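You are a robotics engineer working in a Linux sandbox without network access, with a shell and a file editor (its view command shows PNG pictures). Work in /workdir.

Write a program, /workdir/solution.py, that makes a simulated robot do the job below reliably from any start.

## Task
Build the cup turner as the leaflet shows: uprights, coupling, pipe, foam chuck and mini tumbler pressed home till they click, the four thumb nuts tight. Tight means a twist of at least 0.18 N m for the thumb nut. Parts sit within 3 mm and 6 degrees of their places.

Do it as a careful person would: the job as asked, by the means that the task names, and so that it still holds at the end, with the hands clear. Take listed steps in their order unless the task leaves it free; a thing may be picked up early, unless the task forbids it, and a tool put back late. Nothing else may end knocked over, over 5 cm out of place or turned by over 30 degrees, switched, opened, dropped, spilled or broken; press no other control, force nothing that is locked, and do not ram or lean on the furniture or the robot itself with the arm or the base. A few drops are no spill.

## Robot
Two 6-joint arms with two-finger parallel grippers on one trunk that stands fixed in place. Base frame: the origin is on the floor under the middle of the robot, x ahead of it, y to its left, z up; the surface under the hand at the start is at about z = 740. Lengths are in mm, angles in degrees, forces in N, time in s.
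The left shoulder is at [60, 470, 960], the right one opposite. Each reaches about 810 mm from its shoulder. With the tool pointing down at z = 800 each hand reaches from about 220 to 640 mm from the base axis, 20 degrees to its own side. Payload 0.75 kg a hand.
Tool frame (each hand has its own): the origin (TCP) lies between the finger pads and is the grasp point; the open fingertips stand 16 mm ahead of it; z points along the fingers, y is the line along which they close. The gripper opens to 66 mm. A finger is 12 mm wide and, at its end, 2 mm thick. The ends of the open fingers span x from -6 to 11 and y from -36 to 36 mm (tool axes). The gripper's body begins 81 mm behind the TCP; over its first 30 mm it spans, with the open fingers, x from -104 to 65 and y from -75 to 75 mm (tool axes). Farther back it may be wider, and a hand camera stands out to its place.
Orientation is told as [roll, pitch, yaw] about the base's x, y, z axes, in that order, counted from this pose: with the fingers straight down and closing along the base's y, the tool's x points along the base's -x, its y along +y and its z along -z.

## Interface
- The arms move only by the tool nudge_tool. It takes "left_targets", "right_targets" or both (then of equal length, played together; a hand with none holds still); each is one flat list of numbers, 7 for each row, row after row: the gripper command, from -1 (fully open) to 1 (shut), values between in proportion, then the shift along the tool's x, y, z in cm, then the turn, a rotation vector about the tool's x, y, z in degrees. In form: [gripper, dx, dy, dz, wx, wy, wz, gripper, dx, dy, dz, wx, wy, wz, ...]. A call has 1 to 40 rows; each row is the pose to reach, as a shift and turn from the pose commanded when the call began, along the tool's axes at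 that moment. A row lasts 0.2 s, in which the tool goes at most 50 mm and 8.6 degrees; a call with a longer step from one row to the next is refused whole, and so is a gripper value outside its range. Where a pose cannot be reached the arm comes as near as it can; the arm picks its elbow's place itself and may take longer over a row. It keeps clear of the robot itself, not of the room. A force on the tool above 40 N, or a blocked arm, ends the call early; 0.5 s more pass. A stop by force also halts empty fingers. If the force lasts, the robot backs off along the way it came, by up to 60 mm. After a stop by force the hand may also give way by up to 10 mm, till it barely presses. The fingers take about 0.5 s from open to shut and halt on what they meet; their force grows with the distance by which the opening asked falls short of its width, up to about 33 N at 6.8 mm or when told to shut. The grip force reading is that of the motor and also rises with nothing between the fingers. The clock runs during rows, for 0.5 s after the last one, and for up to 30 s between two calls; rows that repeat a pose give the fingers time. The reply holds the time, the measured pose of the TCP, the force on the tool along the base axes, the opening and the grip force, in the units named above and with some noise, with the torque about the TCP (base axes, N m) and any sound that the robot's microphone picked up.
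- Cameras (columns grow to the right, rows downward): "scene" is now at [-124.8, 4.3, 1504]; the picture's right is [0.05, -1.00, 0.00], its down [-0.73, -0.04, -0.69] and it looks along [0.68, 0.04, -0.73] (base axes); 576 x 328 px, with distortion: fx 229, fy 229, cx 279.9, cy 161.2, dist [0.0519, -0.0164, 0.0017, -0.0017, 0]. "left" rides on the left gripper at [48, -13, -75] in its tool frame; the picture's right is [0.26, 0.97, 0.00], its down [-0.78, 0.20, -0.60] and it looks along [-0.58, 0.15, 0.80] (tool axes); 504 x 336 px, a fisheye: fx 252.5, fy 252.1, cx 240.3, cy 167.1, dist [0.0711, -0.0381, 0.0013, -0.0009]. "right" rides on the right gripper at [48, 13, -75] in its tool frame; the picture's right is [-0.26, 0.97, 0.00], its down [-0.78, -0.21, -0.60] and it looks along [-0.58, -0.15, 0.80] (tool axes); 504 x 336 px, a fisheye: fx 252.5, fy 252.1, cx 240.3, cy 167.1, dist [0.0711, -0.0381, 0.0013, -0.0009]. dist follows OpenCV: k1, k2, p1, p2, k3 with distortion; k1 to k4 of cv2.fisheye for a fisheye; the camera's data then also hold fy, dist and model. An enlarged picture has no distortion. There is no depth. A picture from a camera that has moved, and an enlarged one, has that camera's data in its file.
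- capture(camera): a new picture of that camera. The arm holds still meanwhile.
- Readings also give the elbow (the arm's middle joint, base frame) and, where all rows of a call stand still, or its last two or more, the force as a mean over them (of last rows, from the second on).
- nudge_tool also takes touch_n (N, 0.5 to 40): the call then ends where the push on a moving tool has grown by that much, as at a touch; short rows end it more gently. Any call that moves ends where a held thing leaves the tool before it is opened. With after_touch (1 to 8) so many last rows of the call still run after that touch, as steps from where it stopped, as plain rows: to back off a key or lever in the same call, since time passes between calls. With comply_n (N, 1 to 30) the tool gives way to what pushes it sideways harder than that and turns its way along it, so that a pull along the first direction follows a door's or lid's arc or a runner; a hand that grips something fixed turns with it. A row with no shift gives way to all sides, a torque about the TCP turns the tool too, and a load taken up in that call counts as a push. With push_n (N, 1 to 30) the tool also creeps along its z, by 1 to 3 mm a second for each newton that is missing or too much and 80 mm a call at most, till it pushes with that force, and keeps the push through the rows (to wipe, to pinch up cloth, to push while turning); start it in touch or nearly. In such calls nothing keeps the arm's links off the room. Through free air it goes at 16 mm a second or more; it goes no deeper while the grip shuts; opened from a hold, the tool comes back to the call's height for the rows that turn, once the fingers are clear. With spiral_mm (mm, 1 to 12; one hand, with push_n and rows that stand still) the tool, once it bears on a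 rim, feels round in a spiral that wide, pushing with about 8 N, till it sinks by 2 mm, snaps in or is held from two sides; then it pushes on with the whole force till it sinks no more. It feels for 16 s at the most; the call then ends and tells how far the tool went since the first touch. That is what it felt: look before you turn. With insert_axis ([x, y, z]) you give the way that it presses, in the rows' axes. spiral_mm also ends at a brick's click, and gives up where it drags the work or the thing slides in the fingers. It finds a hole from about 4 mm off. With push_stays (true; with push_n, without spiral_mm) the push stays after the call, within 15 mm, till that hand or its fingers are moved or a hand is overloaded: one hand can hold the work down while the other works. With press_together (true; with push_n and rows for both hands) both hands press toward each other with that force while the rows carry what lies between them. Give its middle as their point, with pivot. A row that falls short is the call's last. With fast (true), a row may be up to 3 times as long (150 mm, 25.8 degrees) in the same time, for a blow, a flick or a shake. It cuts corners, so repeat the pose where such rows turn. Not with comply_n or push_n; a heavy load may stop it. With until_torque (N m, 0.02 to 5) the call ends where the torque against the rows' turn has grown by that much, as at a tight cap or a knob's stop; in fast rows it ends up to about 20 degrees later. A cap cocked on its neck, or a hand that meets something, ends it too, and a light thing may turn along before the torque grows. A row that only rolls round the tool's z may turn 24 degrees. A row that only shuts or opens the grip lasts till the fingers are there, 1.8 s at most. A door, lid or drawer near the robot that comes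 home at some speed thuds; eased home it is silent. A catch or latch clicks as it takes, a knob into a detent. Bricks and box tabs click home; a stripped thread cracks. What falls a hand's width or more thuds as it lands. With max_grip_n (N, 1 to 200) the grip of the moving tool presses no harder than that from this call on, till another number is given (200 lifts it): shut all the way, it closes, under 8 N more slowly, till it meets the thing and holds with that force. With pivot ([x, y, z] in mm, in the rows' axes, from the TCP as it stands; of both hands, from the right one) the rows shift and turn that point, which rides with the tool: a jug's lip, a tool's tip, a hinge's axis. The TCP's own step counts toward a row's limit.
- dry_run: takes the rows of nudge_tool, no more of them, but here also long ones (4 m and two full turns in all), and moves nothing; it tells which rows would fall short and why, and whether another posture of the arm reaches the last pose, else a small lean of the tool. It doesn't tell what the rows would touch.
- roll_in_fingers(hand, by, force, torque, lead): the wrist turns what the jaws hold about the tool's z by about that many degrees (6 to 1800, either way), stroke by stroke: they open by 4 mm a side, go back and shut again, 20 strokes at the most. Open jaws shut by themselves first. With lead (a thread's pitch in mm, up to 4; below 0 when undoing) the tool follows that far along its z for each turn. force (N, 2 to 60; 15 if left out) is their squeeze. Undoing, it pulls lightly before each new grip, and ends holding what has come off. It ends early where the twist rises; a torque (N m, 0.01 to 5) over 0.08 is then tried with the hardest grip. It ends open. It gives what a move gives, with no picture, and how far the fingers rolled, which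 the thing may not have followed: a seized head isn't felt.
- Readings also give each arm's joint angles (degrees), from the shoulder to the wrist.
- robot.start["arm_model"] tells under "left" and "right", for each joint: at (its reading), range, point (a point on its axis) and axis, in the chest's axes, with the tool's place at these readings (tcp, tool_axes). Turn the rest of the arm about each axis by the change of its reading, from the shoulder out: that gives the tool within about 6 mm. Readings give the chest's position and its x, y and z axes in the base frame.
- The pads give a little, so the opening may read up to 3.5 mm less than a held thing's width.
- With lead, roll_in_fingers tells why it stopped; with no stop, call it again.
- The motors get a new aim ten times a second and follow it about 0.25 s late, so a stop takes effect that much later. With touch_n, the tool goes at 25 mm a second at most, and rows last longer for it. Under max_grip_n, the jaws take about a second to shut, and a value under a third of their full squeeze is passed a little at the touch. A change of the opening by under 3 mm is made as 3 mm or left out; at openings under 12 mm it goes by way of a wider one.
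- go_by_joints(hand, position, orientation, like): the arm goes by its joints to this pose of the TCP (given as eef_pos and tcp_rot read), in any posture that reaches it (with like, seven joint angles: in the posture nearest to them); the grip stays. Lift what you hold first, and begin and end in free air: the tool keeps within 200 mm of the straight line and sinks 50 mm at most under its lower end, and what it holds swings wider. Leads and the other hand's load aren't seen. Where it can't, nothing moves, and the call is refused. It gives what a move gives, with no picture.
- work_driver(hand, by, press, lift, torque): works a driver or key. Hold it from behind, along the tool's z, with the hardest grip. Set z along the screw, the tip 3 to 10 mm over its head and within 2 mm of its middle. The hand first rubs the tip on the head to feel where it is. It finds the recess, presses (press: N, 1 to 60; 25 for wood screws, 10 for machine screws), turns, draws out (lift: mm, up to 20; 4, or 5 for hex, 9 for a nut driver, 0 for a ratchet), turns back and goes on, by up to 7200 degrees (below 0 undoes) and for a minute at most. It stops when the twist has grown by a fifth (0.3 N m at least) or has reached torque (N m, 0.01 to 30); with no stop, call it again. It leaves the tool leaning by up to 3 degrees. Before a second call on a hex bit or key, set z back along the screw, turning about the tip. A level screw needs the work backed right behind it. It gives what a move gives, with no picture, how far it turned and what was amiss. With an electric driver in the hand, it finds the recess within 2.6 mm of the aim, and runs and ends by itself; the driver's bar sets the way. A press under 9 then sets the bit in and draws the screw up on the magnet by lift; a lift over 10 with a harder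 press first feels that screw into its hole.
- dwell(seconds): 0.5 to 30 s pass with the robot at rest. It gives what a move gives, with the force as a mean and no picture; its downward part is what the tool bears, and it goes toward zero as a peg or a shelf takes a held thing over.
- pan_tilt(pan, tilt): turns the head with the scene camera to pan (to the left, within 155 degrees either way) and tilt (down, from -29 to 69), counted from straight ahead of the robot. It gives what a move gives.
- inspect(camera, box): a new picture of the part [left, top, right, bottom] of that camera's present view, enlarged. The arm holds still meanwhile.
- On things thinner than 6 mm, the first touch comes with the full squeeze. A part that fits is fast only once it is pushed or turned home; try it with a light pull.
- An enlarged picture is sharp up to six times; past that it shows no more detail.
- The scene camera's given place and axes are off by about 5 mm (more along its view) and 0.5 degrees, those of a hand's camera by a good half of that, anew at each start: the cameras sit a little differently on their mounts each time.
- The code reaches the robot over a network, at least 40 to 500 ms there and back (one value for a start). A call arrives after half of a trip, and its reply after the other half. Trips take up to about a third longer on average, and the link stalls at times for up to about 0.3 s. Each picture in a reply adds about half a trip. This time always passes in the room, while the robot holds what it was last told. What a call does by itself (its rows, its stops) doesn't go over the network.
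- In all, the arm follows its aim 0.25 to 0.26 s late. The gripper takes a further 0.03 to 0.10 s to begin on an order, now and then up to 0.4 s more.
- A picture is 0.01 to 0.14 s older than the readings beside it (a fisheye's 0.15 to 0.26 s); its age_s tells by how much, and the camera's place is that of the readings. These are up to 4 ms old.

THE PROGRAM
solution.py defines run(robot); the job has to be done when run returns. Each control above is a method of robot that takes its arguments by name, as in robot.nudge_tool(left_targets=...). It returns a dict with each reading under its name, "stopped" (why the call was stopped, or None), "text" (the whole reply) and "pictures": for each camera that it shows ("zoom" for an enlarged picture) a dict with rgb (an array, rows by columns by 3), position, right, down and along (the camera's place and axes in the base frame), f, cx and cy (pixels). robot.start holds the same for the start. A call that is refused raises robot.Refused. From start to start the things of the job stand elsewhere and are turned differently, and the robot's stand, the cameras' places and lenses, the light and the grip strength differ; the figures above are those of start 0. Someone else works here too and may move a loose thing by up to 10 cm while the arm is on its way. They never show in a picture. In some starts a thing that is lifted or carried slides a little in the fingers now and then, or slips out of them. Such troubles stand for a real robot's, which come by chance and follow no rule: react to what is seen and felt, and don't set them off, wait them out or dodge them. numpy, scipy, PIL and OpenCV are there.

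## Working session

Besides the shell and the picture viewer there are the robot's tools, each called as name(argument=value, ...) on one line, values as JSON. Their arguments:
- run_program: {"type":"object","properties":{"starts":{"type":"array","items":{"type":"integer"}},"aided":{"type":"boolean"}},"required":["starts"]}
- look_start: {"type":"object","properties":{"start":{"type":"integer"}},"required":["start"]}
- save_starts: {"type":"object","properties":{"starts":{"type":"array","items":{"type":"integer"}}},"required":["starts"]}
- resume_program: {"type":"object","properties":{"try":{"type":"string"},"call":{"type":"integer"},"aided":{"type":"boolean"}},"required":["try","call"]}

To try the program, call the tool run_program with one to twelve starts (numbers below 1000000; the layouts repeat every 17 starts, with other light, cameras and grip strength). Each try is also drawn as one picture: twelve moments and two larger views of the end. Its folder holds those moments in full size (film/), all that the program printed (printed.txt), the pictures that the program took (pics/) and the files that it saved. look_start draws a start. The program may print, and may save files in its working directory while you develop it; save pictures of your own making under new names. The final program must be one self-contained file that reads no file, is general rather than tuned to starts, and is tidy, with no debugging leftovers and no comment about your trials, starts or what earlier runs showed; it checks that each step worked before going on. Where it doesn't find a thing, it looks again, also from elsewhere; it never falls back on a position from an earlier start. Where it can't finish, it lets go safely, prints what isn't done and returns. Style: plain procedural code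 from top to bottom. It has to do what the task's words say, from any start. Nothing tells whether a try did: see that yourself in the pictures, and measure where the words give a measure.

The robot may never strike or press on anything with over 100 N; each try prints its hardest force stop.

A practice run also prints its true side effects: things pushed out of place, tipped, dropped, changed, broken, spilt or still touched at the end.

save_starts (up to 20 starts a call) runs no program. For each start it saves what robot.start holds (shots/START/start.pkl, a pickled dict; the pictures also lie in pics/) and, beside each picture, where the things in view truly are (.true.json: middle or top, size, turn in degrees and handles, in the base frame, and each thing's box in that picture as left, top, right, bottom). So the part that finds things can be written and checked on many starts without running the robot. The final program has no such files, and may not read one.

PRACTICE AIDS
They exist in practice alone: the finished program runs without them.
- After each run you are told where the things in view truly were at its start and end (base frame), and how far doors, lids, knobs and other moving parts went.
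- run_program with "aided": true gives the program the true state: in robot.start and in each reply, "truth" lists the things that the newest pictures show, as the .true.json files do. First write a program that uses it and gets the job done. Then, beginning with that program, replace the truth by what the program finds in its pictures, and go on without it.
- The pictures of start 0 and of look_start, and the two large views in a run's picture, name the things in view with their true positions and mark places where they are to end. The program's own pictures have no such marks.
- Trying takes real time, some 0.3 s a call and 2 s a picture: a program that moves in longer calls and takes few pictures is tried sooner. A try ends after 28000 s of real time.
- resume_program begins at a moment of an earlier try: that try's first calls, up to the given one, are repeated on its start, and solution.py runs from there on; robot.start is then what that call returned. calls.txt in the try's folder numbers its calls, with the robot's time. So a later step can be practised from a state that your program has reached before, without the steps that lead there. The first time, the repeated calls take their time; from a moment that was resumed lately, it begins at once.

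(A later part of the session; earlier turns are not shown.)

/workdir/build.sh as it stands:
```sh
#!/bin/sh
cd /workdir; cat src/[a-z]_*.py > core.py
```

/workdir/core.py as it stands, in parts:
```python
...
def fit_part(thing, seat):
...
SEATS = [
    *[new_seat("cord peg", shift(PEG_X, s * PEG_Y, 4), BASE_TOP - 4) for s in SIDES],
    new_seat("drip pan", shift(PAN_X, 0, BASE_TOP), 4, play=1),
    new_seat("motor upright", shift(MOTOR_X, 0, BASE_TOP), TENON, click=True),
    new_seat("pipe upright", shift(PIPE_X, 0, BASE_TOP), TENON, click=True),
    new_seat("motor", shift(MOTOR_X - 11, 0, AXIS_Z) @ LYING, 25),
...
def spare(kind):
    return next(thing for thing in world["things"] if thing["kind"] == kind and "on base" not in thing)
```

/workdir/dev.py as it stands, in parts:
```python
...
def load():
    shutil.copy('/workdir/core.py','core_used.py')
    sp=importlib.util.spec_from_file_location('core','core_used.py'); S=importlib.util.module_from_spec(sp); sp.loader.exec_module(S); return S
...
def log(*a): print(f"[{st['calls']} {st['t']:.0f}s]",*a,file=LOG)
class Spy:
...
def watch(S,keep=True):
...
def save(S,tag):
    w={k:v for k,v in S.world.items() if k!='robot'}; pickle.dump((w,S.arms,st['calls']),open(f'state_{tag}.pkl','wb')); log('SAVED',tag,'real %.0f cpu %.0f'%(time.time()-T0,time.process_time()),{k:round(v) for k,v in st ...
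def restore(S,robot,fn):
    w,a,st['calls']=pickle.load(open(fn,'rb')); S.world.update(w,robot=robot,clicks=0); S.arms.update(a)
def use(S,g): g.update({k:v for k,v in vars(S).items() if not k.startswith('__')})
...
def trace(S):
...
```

```bash
cd /workdir; cat src/l_fit.py src/m_run.py dev.py tools/fake.py
```

```text
# ---------------------------------------------------------------- fitting parts

AXIS_Z = BASE_TOP + AXIS_HEIGHT
HOLDING_DOWN, TIGHT = 20.0, 0.33
BRACING_SPOTS = [(MOTOR_X, 0, AXIS_Z + 36)] + [(x, s * 52, BASE_TOP) for x in (-151, 90, 120, 152) for s in SIDES]


def seat_pose(seat):
    return the("base")["pose"] @ seat["place"]


def seat_way(seat):
    return the("base")["pose"][:3, :3] @ seat["way"]


def seated(thing, seat):
    """Of the poses in which a thing sits in its seat, the one nearest to its own."""
    options = seat_pose(seat) @ symmetries(thing["kind"])
    best = options[norm(to_vector(options @ inverse(thing["pose"]))[:, 3:]).argmin()]
    if SYMMETRY.get(thing["kind"], 1) > 2:
        return pose(aligning(thing["pose"][:3, 2], best[:3, 2])[:3, :3] @ thing["pose"][:3, :3], best[:3, 3])
    return best


def look_at_seat(hand, seat):
    """Tells how the held thing stands to its seat. For long things the scene camera helps."""
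    thing = arms[hand]["held"]
    model = MODELS[thing["kind"]]
    points = np.r_[outline_of(model, thing["pose"], 5), around(seat_pose(seat)[:3, 3] - seat["depth"] * seat_way(seat), 50)]
    views = [snap(hand, points)]
    put(the("base"), fit_base(views[0]))
    if model["radius"] > 50:
        view = snap("scene", np.r_[points, outline_of(MODELS["base"], the("base")["pose"], 0)])
        views.append(dict(view, camera=the("base")["pose"] @ inverse(fit_base(view)) @ view["camera"]))
    fit_held(hand, views)


def line_up(hand, seat):
    """Brings the held thing to the mouth of its seat; gives the tool's pose at the seat and the tool's point that leads."""
    thing = arms[hand]["held"]
    for _ in range(4):
        check_hold(hand)
        look_at_seat(hand, seat)
        way, askew = seat_way(seat), turn(the("base")["pose"][:3, 1], -seat["lean"], seat_pose(seat)[:3, 3])
        goal = askew @ seated(thing, seat) @ inverse(thing["in hand"])
        mouth, lead = shift(-(seat["depth"] + 2.5) * way) @ goal, apply(inverse(goal), seat_pose(seat)[:3, 3])
        miss = step_between(tool_pose(hand), mouth, lead)
        if norm(np.cross(miss[:3], way)) < 1.5 * seat["play"] and abs(miss[:3] @ way) < 3 and norm(miss[3:]) < 2:
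            break
        if norm(miss[:2]) > 5 or norm(miss[3:]) > 5:
            glide(hand, shift(8 * Z) @ mouth, 60)
        settle(hand, mouth, lead, way, seat["play"], 1.8)
    return goal, lead


def push_through(hand, path, lead, force, helper):
    """Goes through rows of joint angles while the leading point pushes with a force. A helping hand pushes back."""
    aims = aims_for(hand, path)[0] + strain(hand, lead, force)
    aims = {hand: np.vstack([aims, aims[-1]])}
    if helper and force.any():
        aims[helper] = [push_aim(helper, TIP, -0.7 * force - HOLDING_DOWN * Z)]
    send(aims)


def work_in(hand, seat, goal, lead, helper):
    """Goes along the seat's way in short steps till the part is down or clicks. Where it is held up, it pushes harder,
    and at the mouth it feels round. Gives the distance left."""
    way, force, stuck = seat_way(seat), 0, False
    end, most = (-2, 28) if seat["click"] else (seat["short"], 8)
    left = step_between(tool_pose(hand), goal, lead)[:3] @ way
    world["clicks"] = 0
    while left > end and force <= most and not world["clicks"]:
        stride = 2.5 if stuck else 5 if left > seat["depth"] - 5 else 10
        target = shift(-max(left - stride, min(end - 3, left - 2)) * way) @ goal
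        push_through(hand, paced(hand, straight_line(hand, tool_pose(hand), target), 30), lead, force * way, helper)
        before, left = left, step_between(tool_pose(hand), goal, lead)[:3] @ way
        stuck = before - left < 0.3 * stride
        if stuck:
            force += 4
            if left > max(seat["depth"] - 5, end) and force <= 16:
                ring = np.c_[arc((0, 0), min(1 + force / 4, 4), 0, 396, 12), np.zeros(12)] @ aligning(Z, way)[:3, :3].T
                push_through(hand, joints_for(hand, shift(np.r_[ring, [0 * way]] + (1 - left) * way) @ goal), lead, force * way, helper)
                left = step_between(tool_pose(hand), goal, lead)[:3] @ way
    return left


def screw_on(hand):
    """Runs the held nut down in strokes of the wrist, then tightens it in short steps till the wrist bears enough twist."""
    arm, down = arms[hand], False
    arm["held"] = None
    for _ in range(28):
        if arm["read"][5] > (150 if down else 100):
            roll(hand, -60 if down else -60 * ((arm["read"][5] + 165) // 60), 41)
        if not down:
            down = roll(hand, 150 - arm["read"][5], 0, until_torque=0.1)
            continue
        roll(hand, np.clip(100 * (TIGHT + arm["twist"]), 4, 10), 0, 4)
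        if -arm["twist"] > TIGHT:
            return
    raise Setback("the thumb nut does not get tight")


def hold_down(hand, spots, beside, force=HOLDING_DOWN):
    """Presses shut fingers on one of some spots of the build, the first if it can, clear of the other arm in some postures."""
    tools = shift(apply(the("base")["pose"], spots))[:, None] @ leaning_tools((0, 15, 30, 45)) @ shift(-TIP)
    costs = (np.minimum(np.arange(len(spots)), 1)[:, None] + angle_between(tools[..., :3, 2], -Z) / 30).ravel()
    tools = tools.reshape(-1, 4, 4)
    q = joints_for(hand, shift(6 * Z) @ tools)
    k = np.flatnonzero(joint_room(q) > 4)
    room = np.min([(arm_gaps(hand, q[k], 0, standing_things(), None, 25, posture) / np.r_[LEEWAY, [8] * 7]).min(1, initial=3) for posture in beside], 0)
    if not len(k) or room.max() < 0.9:
        raise Setback("no hand is free to hold the base")
    tool = tools[k[np.argmin(costs[k] + np.abs(q[k] - joints(hand)).max(1) / 200 + 6 / np.maximum(room, 1e-3))]]
    arms[hand]["grip"] = 0.95
    travel(hand, shift(20 * Z) @ tool)
    glide(hand, shift(-2 * Z) @ tool, 30, False)
    for share in (0.4, 1):
        send({hand: [push_aim(hand, TIP, -share * force * Z)] * 2})


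def ease_off():
    send({hand: [resting_aim(hand, joints(hand))] * 2 for hand in HANDS})


def check_seat(hand, thing, seat):
    """Looks whether a thing that was let go sits in its seat."""
    model, place = MODELS[thing["kind"]], seated(thing, seat)
    view = snap(hand, outline_of(model, place, 40))
    thing["pose"] = place
    put(the("base"), fit_base(view))
    place = seated(thing, seat)
    doubt = doubt_of((0.7, 0.7, 2.5), (2, 2, 20 if thing["kind"] == "thumb nut" else 2), aligning(Z, seat_way(seat)))
    fit = fit_near([aimed_at(view, thing)], model, place, doubt)
    thing.update(pose=fit["pose"], doubt=doubt_of(2, 2))
    miss, way = step_between(seated(thing, seat), fit["pose"], model["middle"]), seat_way(seat)
    if fit["score"] < 0.3 or miss[:3] @ way < -2.6 or norm(np.cross(miss[:3], way)) > 2.6 or norm(miss[3:]) > 5:
        return False
    thing["pose"] = shift(-(miss[:3] @ way) * way) @ fit["pose"]
    return True


def fit_part(thing, seat):
    way_out = -(seat["depth"] + 2.5 - seat["short"]) * seat_way(seat) + 14 * Z
    hand, tool = bring(thing, {"pose": shift(-seat["short"] * seat_way(seat)) @ seat_pose(seat), "way out": way_out, "hands": HANDS})
    travel(hand, shift(way_out) @ tool)
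    helper = other(hand) if seat["way"] is not DOWNWARD else None
    if helper:
        hold_down(helper, BRACING_SPOTS, joints_for(hand, np.array([tool, shift(way_out) @ tool])))
    goal, lead = line_up(hand, seat)
    left = work_in(hand, seat, goal, lead, helper)
    if left > seat["depth"] - 3 and not world["clicks"]:
        ease_off()
        glide(hand, shift(way_out) @ goal, 40)
        raise Setback(f"the {thing['kind']} did not go in")
    ease_off()
    if thing["kind"] == "thumb nut":
        screw_on(hand)
    let_go(hand)
    sits = check_seat(hand, thing, seat)
    if helper:
        glide(helper, shift(30 * Z) @ tool_pose(helper))
    if not (world["clicks"] if seat["click"] else sits):
        raise Setback(f"the {thing['kind']} is not home")
    thing["on base"] = inverse(the("base")["pose"]) @ (seated(thing, seat) if seat["click"] else thing["pose"])
    put(the("base"), the("base")["pose"])


# ---------------------------------------------------------------- the job

DOWNWARD, ENDWISE = -Z, -X


def new_seat(kind, place, depth, way=DOWNWARD, click=False, play=0.7, short=0.8, lean=0.0):
    """Where a part goes on the base. It goes in along a way for some depth, with some play, and is let go a little short.
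    A lean holds its far end up meanwhile."""
    return dict(kind=kind, place=place, depth=depth, way=way, click=click, play=play, short=short, lean=lean)


def clamped(x, clamp, height, stud):
    """The seats of a clamp, its washers and its nuts."""
    return ([new_seat(clamp, shift(x, 0, AXIS_Z), stud)]
            + [new_seat("washer", shift(x, s * STUD_Y, AXIS_Z + height), stud - height, short=4) for s in SIDES]
            + [new_seat("thumb nut", shift(x, s * STUD_Y, AXIS_Z + height + 3), stud - height - 3, short=4) for s in SIDES])


SEATS = [
    *[new_seat("cord peg", shift(PEG_X, s * PEG_Y, 4), BASE_TOP - 4) for s in SIDES],
    new_seat("drip pan", shift(PAN_X, 0, BASE_TOP), 4, play=1),
    new_seat("motor upright", shift(MOTOR_X, 0, BASE_TOP), TENON, click=True),
    new_seat("pipe upright", shift(PIPE_X, 0, BASE_TOP), TENON, click=True),
    new_seat("motor", shift(MOTOR_X - 11, 0, AXIS_Z) @ LYING, 25),
    *clamped(MOTOR_X, "motor clamp", 36, 53),
    new_seat("coupling", shift(-107, 0, AXIS_Z - 0.7) @ LYING, 13, ENDWISE, True),
    new_seat("pipe", shift(-87, 0, AXIS_Z - 0.7) @ LYING, 13, ENDWISE, True, lean=2),
    *clamped(PIPE_X, "pipe clamp", 22, 39),
    new_seat("foam chuck", shift(63, 0, AXIS_Z) @ LYING, 36, ENDWISE, True, 1),
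    new_seat("tumbler", shift(31, 0, AXIS_Z) @ LYING, 76, ENDWISE, True, 1),
]


def spare(kind):
    return next(thing for thing in world["things"] if thing["kind"] == kind and "on base" not in thing)
"""development helpers: logging of pictures and fits"""
import os; os.environ['OMP_NUM_THREADS']=os.environ['OPENBLAS_NUM_THREADS']='1'
import sys,time,pickle,importlib.util,shutil; sys.path[:0]=['/workdir/tools']
import numpy as np,cv2,viz
cv2.setNumThreads(1); np.set_printoptions(suppress=True,linewidth=170,precision=1)
def load():
    shutil.copy('/workdir/core.py','core_used.py')
    sp=importlib.util.spec_from_file_location('core','core_used.py'); S=importlib.util.module_from_spec(sp); sp.loader.exec_module(S); return S
LOG=open('log.txt','w',buffering=1) if '/runs/' in os.getcwd() and not os.path.exists('log.txt') else sys.stdout; T0=time.time(); st=dict(calls=0,t=0,n=0,truth={},last=None)
def log(*a): print(f"[{st['calls']} {st['t']:.0f}s]",*a,file=LOG)
class Spy:
    def __init__(s,r): s.r=r; s.start=r.start; s.Refused=r.Refused
    def __getattr__(s,n):
        def f(**k):
            t=time.time(); r=getattr(s.r,n)(**k); st['real_'+n]=st.get('real_'+n,0)+time.time()-t; st['n_'+n]=st.get('n_'+n,0)+1; st['calls']+=1; st['t']=r.get('t',st['t']) or st['t']
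            if 'truth' in r and n in('capture','inspect'): st['truth']=r['truth']
            if n not in('capture','inspect'):
                st['last']=r
                extra=[l for l in r['text'].split('\n') if l and not l.startswith(('t:','left_','right_','chest','head','left joints allow','right joints allow','stops so far'))]
                if extra or r['stopped']: log('  >>',n,r['stopped'],extra)
            return r
        return f
def show(S,view,items,label):
    st['n']+=1; os.makedirs('ov',exist_ok=True)
    cv2.imwrite(f"ov/{st['n']:03d}.jpg",viz.overlay(S,view,items,1,f"{st['n']} {label}"),[1,92])
def name(S,m): return next((k for k,v in S.MODELS.items() if v is m),'group')
def pack(S,m):
    if m is S.PALM: return 'PALM'
    if 'members' in m: return [(pack(S,c),T) for c,T in m['members']]
    return next(([k] for k,v in S.MODELS.items() if v is m),None) and name(S,m) or [f is m for f in S.FINGERS].index(True)
def unpack(S,p): return S.PALM if p=='PALM' else S.group([(unpack(S,c),T) for c,T in p]) if isinstance(p,list) else S.MODELS[p] if isinstance(p,str) else S.FINGERS[p]
def truth_of(kind):
    key={'washer':'thick washer','motor':'gear motor','coupling':'brass coupling','pipe':'turner pipe','base':'turner base','group':'turner base','tumbler':'mini tumbler'}.get(kind,kind)
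    return [(t['centre'],t.get('yaw'),t.get('tilt')) for t in st['truth'] or [] if t['name']==key]
def watch(S,keep=True):
    fn,se=S.fit_near,S.search
    def dump(view,**k):
        if keep: pickle.dump(dict(pic=dict(rgb=view['raw'],f=view['f'],cx=view['centre'][0],cy=view['centre'][1]),camera=view['camera'],name=view['name'],tools={h:(S.tool_pose(h),S.arms[h]['opening']) for h in S.HANDS},**k),open(f"ov/{st['n']:03d}.pkl",'wb'))
    pr=S.prepare; S.prepare=lambda p,c:dict(pr(p,c),raw=p['rgb'])
    def fit_near(views,m,T,d):
        t0=time.process_time(); f=fn(views,m,T,d); e=S.step_between(T,f['pose'],m['middle']); nm=name(S,m)
        if nm=='group': nm='base+' if m['members'][0][0] is S.MODELS['base'] else 'fingers'
        tr=truth_of(nm); mid=S.apply(f['pose'],m['middle'])
        extra=('TRUE',min(tr,key=lambda t:S.norm(mid-t[0])),mid) if tr and 'members' not in m else ()
        for view in views:
            l=f"{nm} {view['name']} sc {f['score']:.2f} su {f['surprise']:.0f}"
            show(S,view,[(m,f['pose'])],l+f"\n{e}"); dump(view,model=pack(S,m),T=T,doubt=d,fit=f,covers=[(pack(S,c),P,fr) for c,P,fr in view['covers']])
        log(f"  #{st['n']}",nm,'+'.join(v['name'] for v in views),f"sc {f['score']:.2f} su {f['surprise']:.0f}",e,*extra,'%.1fs'%(time.process_time()-t0)); return f
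    def search(view,th,spot,reach,tint):
        t=time.process_time(); f=se(view,th,spot,reach,tint); m=S.model_of(th); l=f"search {th['kind']} {view['name']} sc {f['score']:.2f} su {f['surprise']:.0f}"
        show(S,view,[(m,f['pose'])] if 'pose' in f else [],l); log(f"  #{st['n']}",l,*( (S.apply(f['pose'],m['middle']),'up',f['pose'][2,:3].round(2).tolist()) if 'pose' in f else ()),'%.1fs'%(time.process_time()-t))
        dump(view,kind=th['kind'],index=[t is th for t in S.world['things']].index(True),spot=spot,reach=reach,fit=f,world={k:v for k,v in S.world.items() if k not in('robot','lenses')},arms=S.arms); return f
    S.fit_near,S.search=fit_near,search
def replay(S,fn):
    d=pickle.load(open(fn,'rb')); d['view']=dict(S.prepare(d['pic'],d['camera']),name=d['name'])
    if 'model' in d: d['model']=unpack(S,d['model']); d['view']['covers']=[(unpack(S,c),P,fr) for c,P,fr in d['covers']]
    return d
def save(S,tag):
    w={k:v for k,v in S.world.items() if k!='robot'}; pickle.dump((w,S.arms,st['calls']),open(f'state_{tag}.pkl','wb')); log('SAVED',tag,'real %.0f cpu %.0f'%(time.time()-T0,time.process_time()),{k:round(v) for k,v in st.items() if k[:5]=='real_' or k[:2]=='n_'})
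def restore(S,robot,fn):
    w,a,st['calls']=pickle.load(open(fn,'rb')); S.world.update(w,robot=robot,clicks=0); S.arms.update(a)
def use(S,g): g.update({k:v for k,v in vars(S).items() if not k.startswith('__')})
def note(S,h,tag,*a):
    A=S.arms[h]; r=st['last']; log(tag,'tcp',S.tool_pose(h)[:3,3],'F',A['force'],'M',np.round(r[h+'_wrist_torque'],2).tolist(),'w',A['opening'],'g',A['squeeze'],*a)
def trace(S):
    pl,se,tr=S.plan,S.settle,S.travel
    def plan(th,seat):
        t=time.process_time(); r=pl(th,seat); h,g,p,T=r
        log('PLAN',th['kind'],h,'w',g['width'],'firm' if g['firm'] else '','seat' if p is seat else 'air' if 'divide' in p else 'stop' if 'cost' in p else 'here','tcp',T[:3,3],'z',T[:3,2].round(2).tolist(),'x',T[:3,0].round(2).tolist(),'%.1fs'%(time.process_time()-t)); return r
    def settle(h,T,p,*a):
        n=st['calls']; se(h,T,p,*a); log('  settle',st['calls']-n,S.step_between(T,S.tool_pose(h),p))
    S.plan,S.settle=plan,settle
    def wrap(n,after):
        f=getattr(S,n)
        def g(*a,**k):
            r=f(*a,**k); after(r,*a); return r
        setattr(S,n,g)
    wrap('set_opening',lambda r,h,w:w==0 and note(S,h,'  shut'))
    wrap('work_in',lambda r,h,*a:note(S,h,'  work_in left %.1f'%r))
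    def pushed(r,h,path,lead,force,hp):
        log('  push n%d f%.0f'%(len(path),S.norm(force)),'miss',S.step_between(S.arm_poses(h,path[-1])[0],S.tool_pose(h),lead),'tcp',S.tool_pose(h)[:3,3],'F',S.arms[h]['force'],*(('help',S.tool_pose(hp)[:3,3],S.arms[hp]['force']) if hp else ()))
    wrap('push_through',pushed)
    wrap('roll',lambda r,h,by,w,*a:w==0 and log('  roll %.0f'%by,r,'j5 %.1f dq %.1f twist %.2f w %.1f'%(S.arms[h]['read'][5],(S.arms[h]['read']-S.arms[h]['aim'])[5],S.arms[h]['twist'],S.arms[h]['opening']),S.tool_pose(h)[:3,3]))
    wrap('hold_down',lambda r,h,*a:note(S,h,'  hold_down'))
    wrap('check_seat',lambda r,h,th,seat:log('  check_seat',r,S.to_vector(S.inverse(S.seated(th,seat))@th['pose'])))
    wrap('station',lambda r:log('station',r[:3,3],'base',S.the('base')['pose'][:3,3],round(S.heading(S.the('base')['pose']))))
"""kinematic dry run of the whole job on all layouts: fake.py layouts..."""
import sys; sys.path.insert(0,'/workdir')
import dev, core as S, numpy as np, time, traceback
from scipy.spatial.transform import Rotation
OFF={0:(-12,10),1:(0,0),2:(-11,2),3:(0,-50),4:(46,-86),5:(100,50),6:(0,-44),7:(100,-100),8:(50,0),9:(0,-50),10:(0,0),11:(100,50),12:(50,-50),13:(150,50),14:(50,-150),15:(0,0),16:(50,-90)}
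BASE={0:(481,73,-114),1:(459,58,15),2:(455,74,14),3:(449,-3,-13),4:(539,2,104),5:(532,120,-91),6:(462,27,-154),7:(527,-2,63),8:(483,56,-151),9:(481,89,-15),10:(468,58,163),11:(578,138,147),12:(502,38,-119),13:(591,186,148),14:(562,-108,-90),15:(449,60,146),16:(451,-10,-110)}
class R:
    class Refused(Exception): pass
    def __init__(s):
        s.cmd={h:S.pose(S.DOWN,[220,.85*S.SHOULDERS[h][1],1100]) for h in S.HANDS}; s.w=dict.fromkeys(S.HANDS,66.); s.t=0; s.width=dict.fromkeys(S.HANDS,0); s.n=0; s.pics=0
    def reply(s):
        r=dict(text='',stopped=None,t=s.t)
        for h in S.HANDS:
            q=S.joints_for(h,s.cmd[h]); T=S.arm_poses(h,q+S.friction_band(h,q)[0])[0]
            r.update({h+'_eef_pos':T[:3,3],h+'_tcp_rot':Rotation.from_matrix(T[:3,:3]@S.DOWN).as_euler('xyz',degrees=True),h+'_gripper_width':s.w[h],h+'_grip_force':30,h+'_force':[0,0,0],h+'_wrist_torque':np.zeros(3)})
        return r
    def nudge_tool(s,**k):
        for h in S.HANDS:
            if h+'_targets' in k:
                a=np.reshape(k[h+'_targets'],(-1,7)); n=len(a); s.cmd[h]=s.cmd[h]@S.from_vector(np.r_[a[-1,1:4]*10,a[-1,4:]]); s.w[h]=33*(1-a[-1,0])
                if a[-1,0]==1: s.w[h]=s.width[h]
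        s.t+=.2*n+1; s.n+=1; return s.reply()
def setup(L,disorder=True):
    dx,dy=OFF[L]; r=R(); S.world.clear(); S.world.update(robot=r,table=740.,front=250.+dx,wall=409+dy+340.,things=[],clicks=0)
    for h in S.HANDS: S.arms[h]=dict(offsets=np.zeros(6),friction=np.zeros(6)+.03,grip=-1.,held=None,mount=S.pose(np.array([[.26*(1 if h=='left' else -1),.97,0],[-.78,.2*(1 if h=='left' else -1),-.6],[-.58,.15*(1 if h=='left' else -1),.8]]).T,[48,-13 if h=='left' else 13,-75]))
    S.take_readings(r.reply())
    for h in S.HANDS: S.forget_aim(h)
    S.new_thing('base',S.on_table(*BASE[L])); S.new_thing('leaflet',S.on_table(665+dx,170+dy,0))
    for k,y in (('left tray',409),('right tray',-258)):
        T=S.on_table(443+dx,y+dy,-90); S.new_thing(k,T)
        for kind,p in S.TRAYS[k]: S.new_thing(kind,T@p)
    def lay(th,x,y,up,a):
        m=S.MODELS[th['kind']]; th['pose']=None; th['pose']=S.let_down(th['kind'],S.shift(x,y,800)@S.turn(S.Z,a)@S.aligning(np.array(up,float),S.Z)@S.shift(-m['middle']),-S.Z)
    nuts=[t for t in S.world['things'] if t['kind']=='thumb nut']
    if disorder:
        if L in (0,3,9,10,12,16): lay(nuts[0],306+dx,-135+dy,(0,.81,.59),40*L)
        if L in (13,15): lay(nuts[1],300+dx,-215+dy,(0,0,-1),40*L)
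        if L in (7,8): lay(S.the('motor upright'),*{7:(641,524,(1,0,0),-130),8:(578,612,(1,0,0),88)}[L])
        if L in (10,14): lay(S.the('motor upright'),*{10:(594,492,(0,0,1),55),14:(644,353,(0,0,1),11)}[L])
        if L==14: lay(S.the('pipe clamp'),318,304,(1,0,0),0)
    return r
def stub():
    def snap(c,p): S.world['robot'].t+=1; S.world['robot'].pics+=1; return dict(camera=np.eye(4),name=c)
    S.snap=snap; S.aimed_at=lambda v,*a:v
    S.fit_near=lambda v,m,T,d:dict(pose=T,score=.8,doubt=S.doubt_of(.3,.3),surprise=0)
    tk=S.take
    def take(h,th,g,T): S.world['robot'].width[h]=g['width']; tk(h,th,g,T)
    S.take=take
    wi=S.work_in
    def work_in(h,seat,*a): r=wi(h,seat,*a); S.world.update(clicks=1); return r
    S.work_in=work_in
    S.push_aim=lambda h,p,f:S.resting_aim(h,S.joints(h))
    S.friction_band=lambda h,q:(0*q,0*q)
    if hasattr(S,'screw_on'): S.screw_on=lambda h:setattr(S.world['robot'],'t',S.world['robot'].t+70)
    pl=S.plan
    def plan(th,seat):
        r=pl(th,seat); h,g,p,T=r; legs.append(h[0].upper()+('>' if S.arms[h]['held'] is th else '<')+('seat' if p is seat else 'air' if 'divide' in p else 'stop' if 'cost' in p else '')+'%.0f'%S.angle_between(T[:3,2],-S.Z)); return r
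    S.plan=plan
legs=[]
if __name__=='__main__':
    stub()
    for L in map(int,sys.argv[1:]):
        r=setup(L); t0=time.process_time(); out=[]
        try:
            S.move_base(); out.append('base %s %.0fs'%(S.the('base')['pose'][:2,3].round(),r.t))
            for seat in S.SEATS:
                legs.clear(); S.fit_part(S.spare(seat['kind']),seat); out.append(seat['kind']+' '+' '.join(legs))
        except S.Setback as e: out.append(f'FAILED {legs} {e} '+' '.join(f.name for f in traceback.extract_tb(e.__traceback__)))
        print(L,'t %.0f calls %d pics %d cpu %.0f'%(r.t,r.n,r.pics,time.process_time()-t0),' | '.join(out),flush=True)
```

```bash
cd /workdir; ./build.sh; cat > solution.py <<'EOF'
import sys; sys.path.insert(0,'/workdir')
import dev,pickle,traceback; from dev import log,np
def run(robot):
    S=dev.load(); dev.watch(S); dev.trace(S); robot=dev.Spy(robot); dev.restore(S,robot,'/workdir/runs/028_start0/state_12.pkl'); dev.use(S,globals())
    try:
        for k in range(13,20):
            seat=SEATS[k]; log('=====',k,seat['kind']); S.fit_part(spare(seat['kind']),seat); dev.save(S,k)
    except Exception: log(traceback.format_exc()); dev.save(S,'fail')
EOF
nproc; ls runs | tail -5
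```

```text
2
024_start0
025_start0
026_start0
027_start0
028_start0
```

resume_program(try="runs/028_start0", call=521)

```text
start 0: the program ran to its end; ended at 1508 s after 146 calls; force stops 0; side effects: none; picture: runs/029_start0/film.png
truly, at the start (base frame, mm): turner base middle [481.0, 73.0, 753.0], turned -114.0 degrees; motor clamp middle [390.0, 530.0, 764.0], turned -31.0 degrees; thick washer middle [308.0, 497.0, 760.0], turned 91.0 degrees; thick washer middle [309.0, 443.0, 760.0], turned 91.0 degrees; pipe clamp middle [401.0, 426.0, 760.0], turned -89.0 degrees; thick washer middle [310.0, 389.0, 760.0], turned 91.0 degrees; thick washer middle [311.0, 335.0, 760.0], turned 91.0 degrees; gear motor middle [523.0, 351.0, 777.0], turned -180.0 degrees; drip pan middle [406.0, -212.0, 758.0], turned -95.0 degrees; cord peg middle [396.0, -317.0, 786.0], turned 85.0 degrees; cord peg middle [393.0, -353.0, 786.0], turned 85.0 degrees; motor upright middle [520.0, 500.0, 823.0], turned -89.0 degrees; thumb nut middle [340.0, -174.0, 762.0], turned 85.0 degrees; thumb nut middle [306.0, -130.0, 749.0], turned 86.0 degrees; pipe upright middle [521.0, 428.0, 816.0], turned -89.0 degrees; thumb nut middle [330.0, -282.0, 762.0], turned 85.0 degrees
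truly, at the end (base frame, mm): turner base middle [328.0, 100.0, 753.0], turned -90.0 degrees; motor clamp middle [327.0, 225.0, 859.0], turned -90.0 degrees; pipe clamp middle [327.0, 108.0, 852.0], turned -90.0 degrees; thick washer middle [367.0, 108.0, 865.0], turned 106.0 degrees; thick washer middle [288.0, 109.0, 865.0], turned 89.0 degrees; gear motor middle [328.0, 215.0, 840.0], turned 1.0 degrees; drip pan middle [406.0, -212.0, 758.0], turned -95.0 degrees; cord peg middle [396.0, -317.0, 786.0], turned 85.0 degrees; cord peg middle [393.0, -353.0, 786.0], turned 85.0 degrees; motor upright middle [328.0, 225.0, 820.0], turned -90.0 degrees; thumb nut middle [288.0, 226.0, 888.0], turned 36.0 degrees; thumb nut middle [368.0, 108.0, 874.0], turned 99.0 degrees; pipe upright middle [328.0, 108.0, 813.0], turned -90.0 degrees; thumb nut middle [368.0, 225.0, 888.0], turned 122.0 degrees; thumb nut middle [277.0, -46.0, 769.0], turned -26.0 degrees; brass coupling middle [328.0, 191.0, 840.0], turned -180.0 degrees
```

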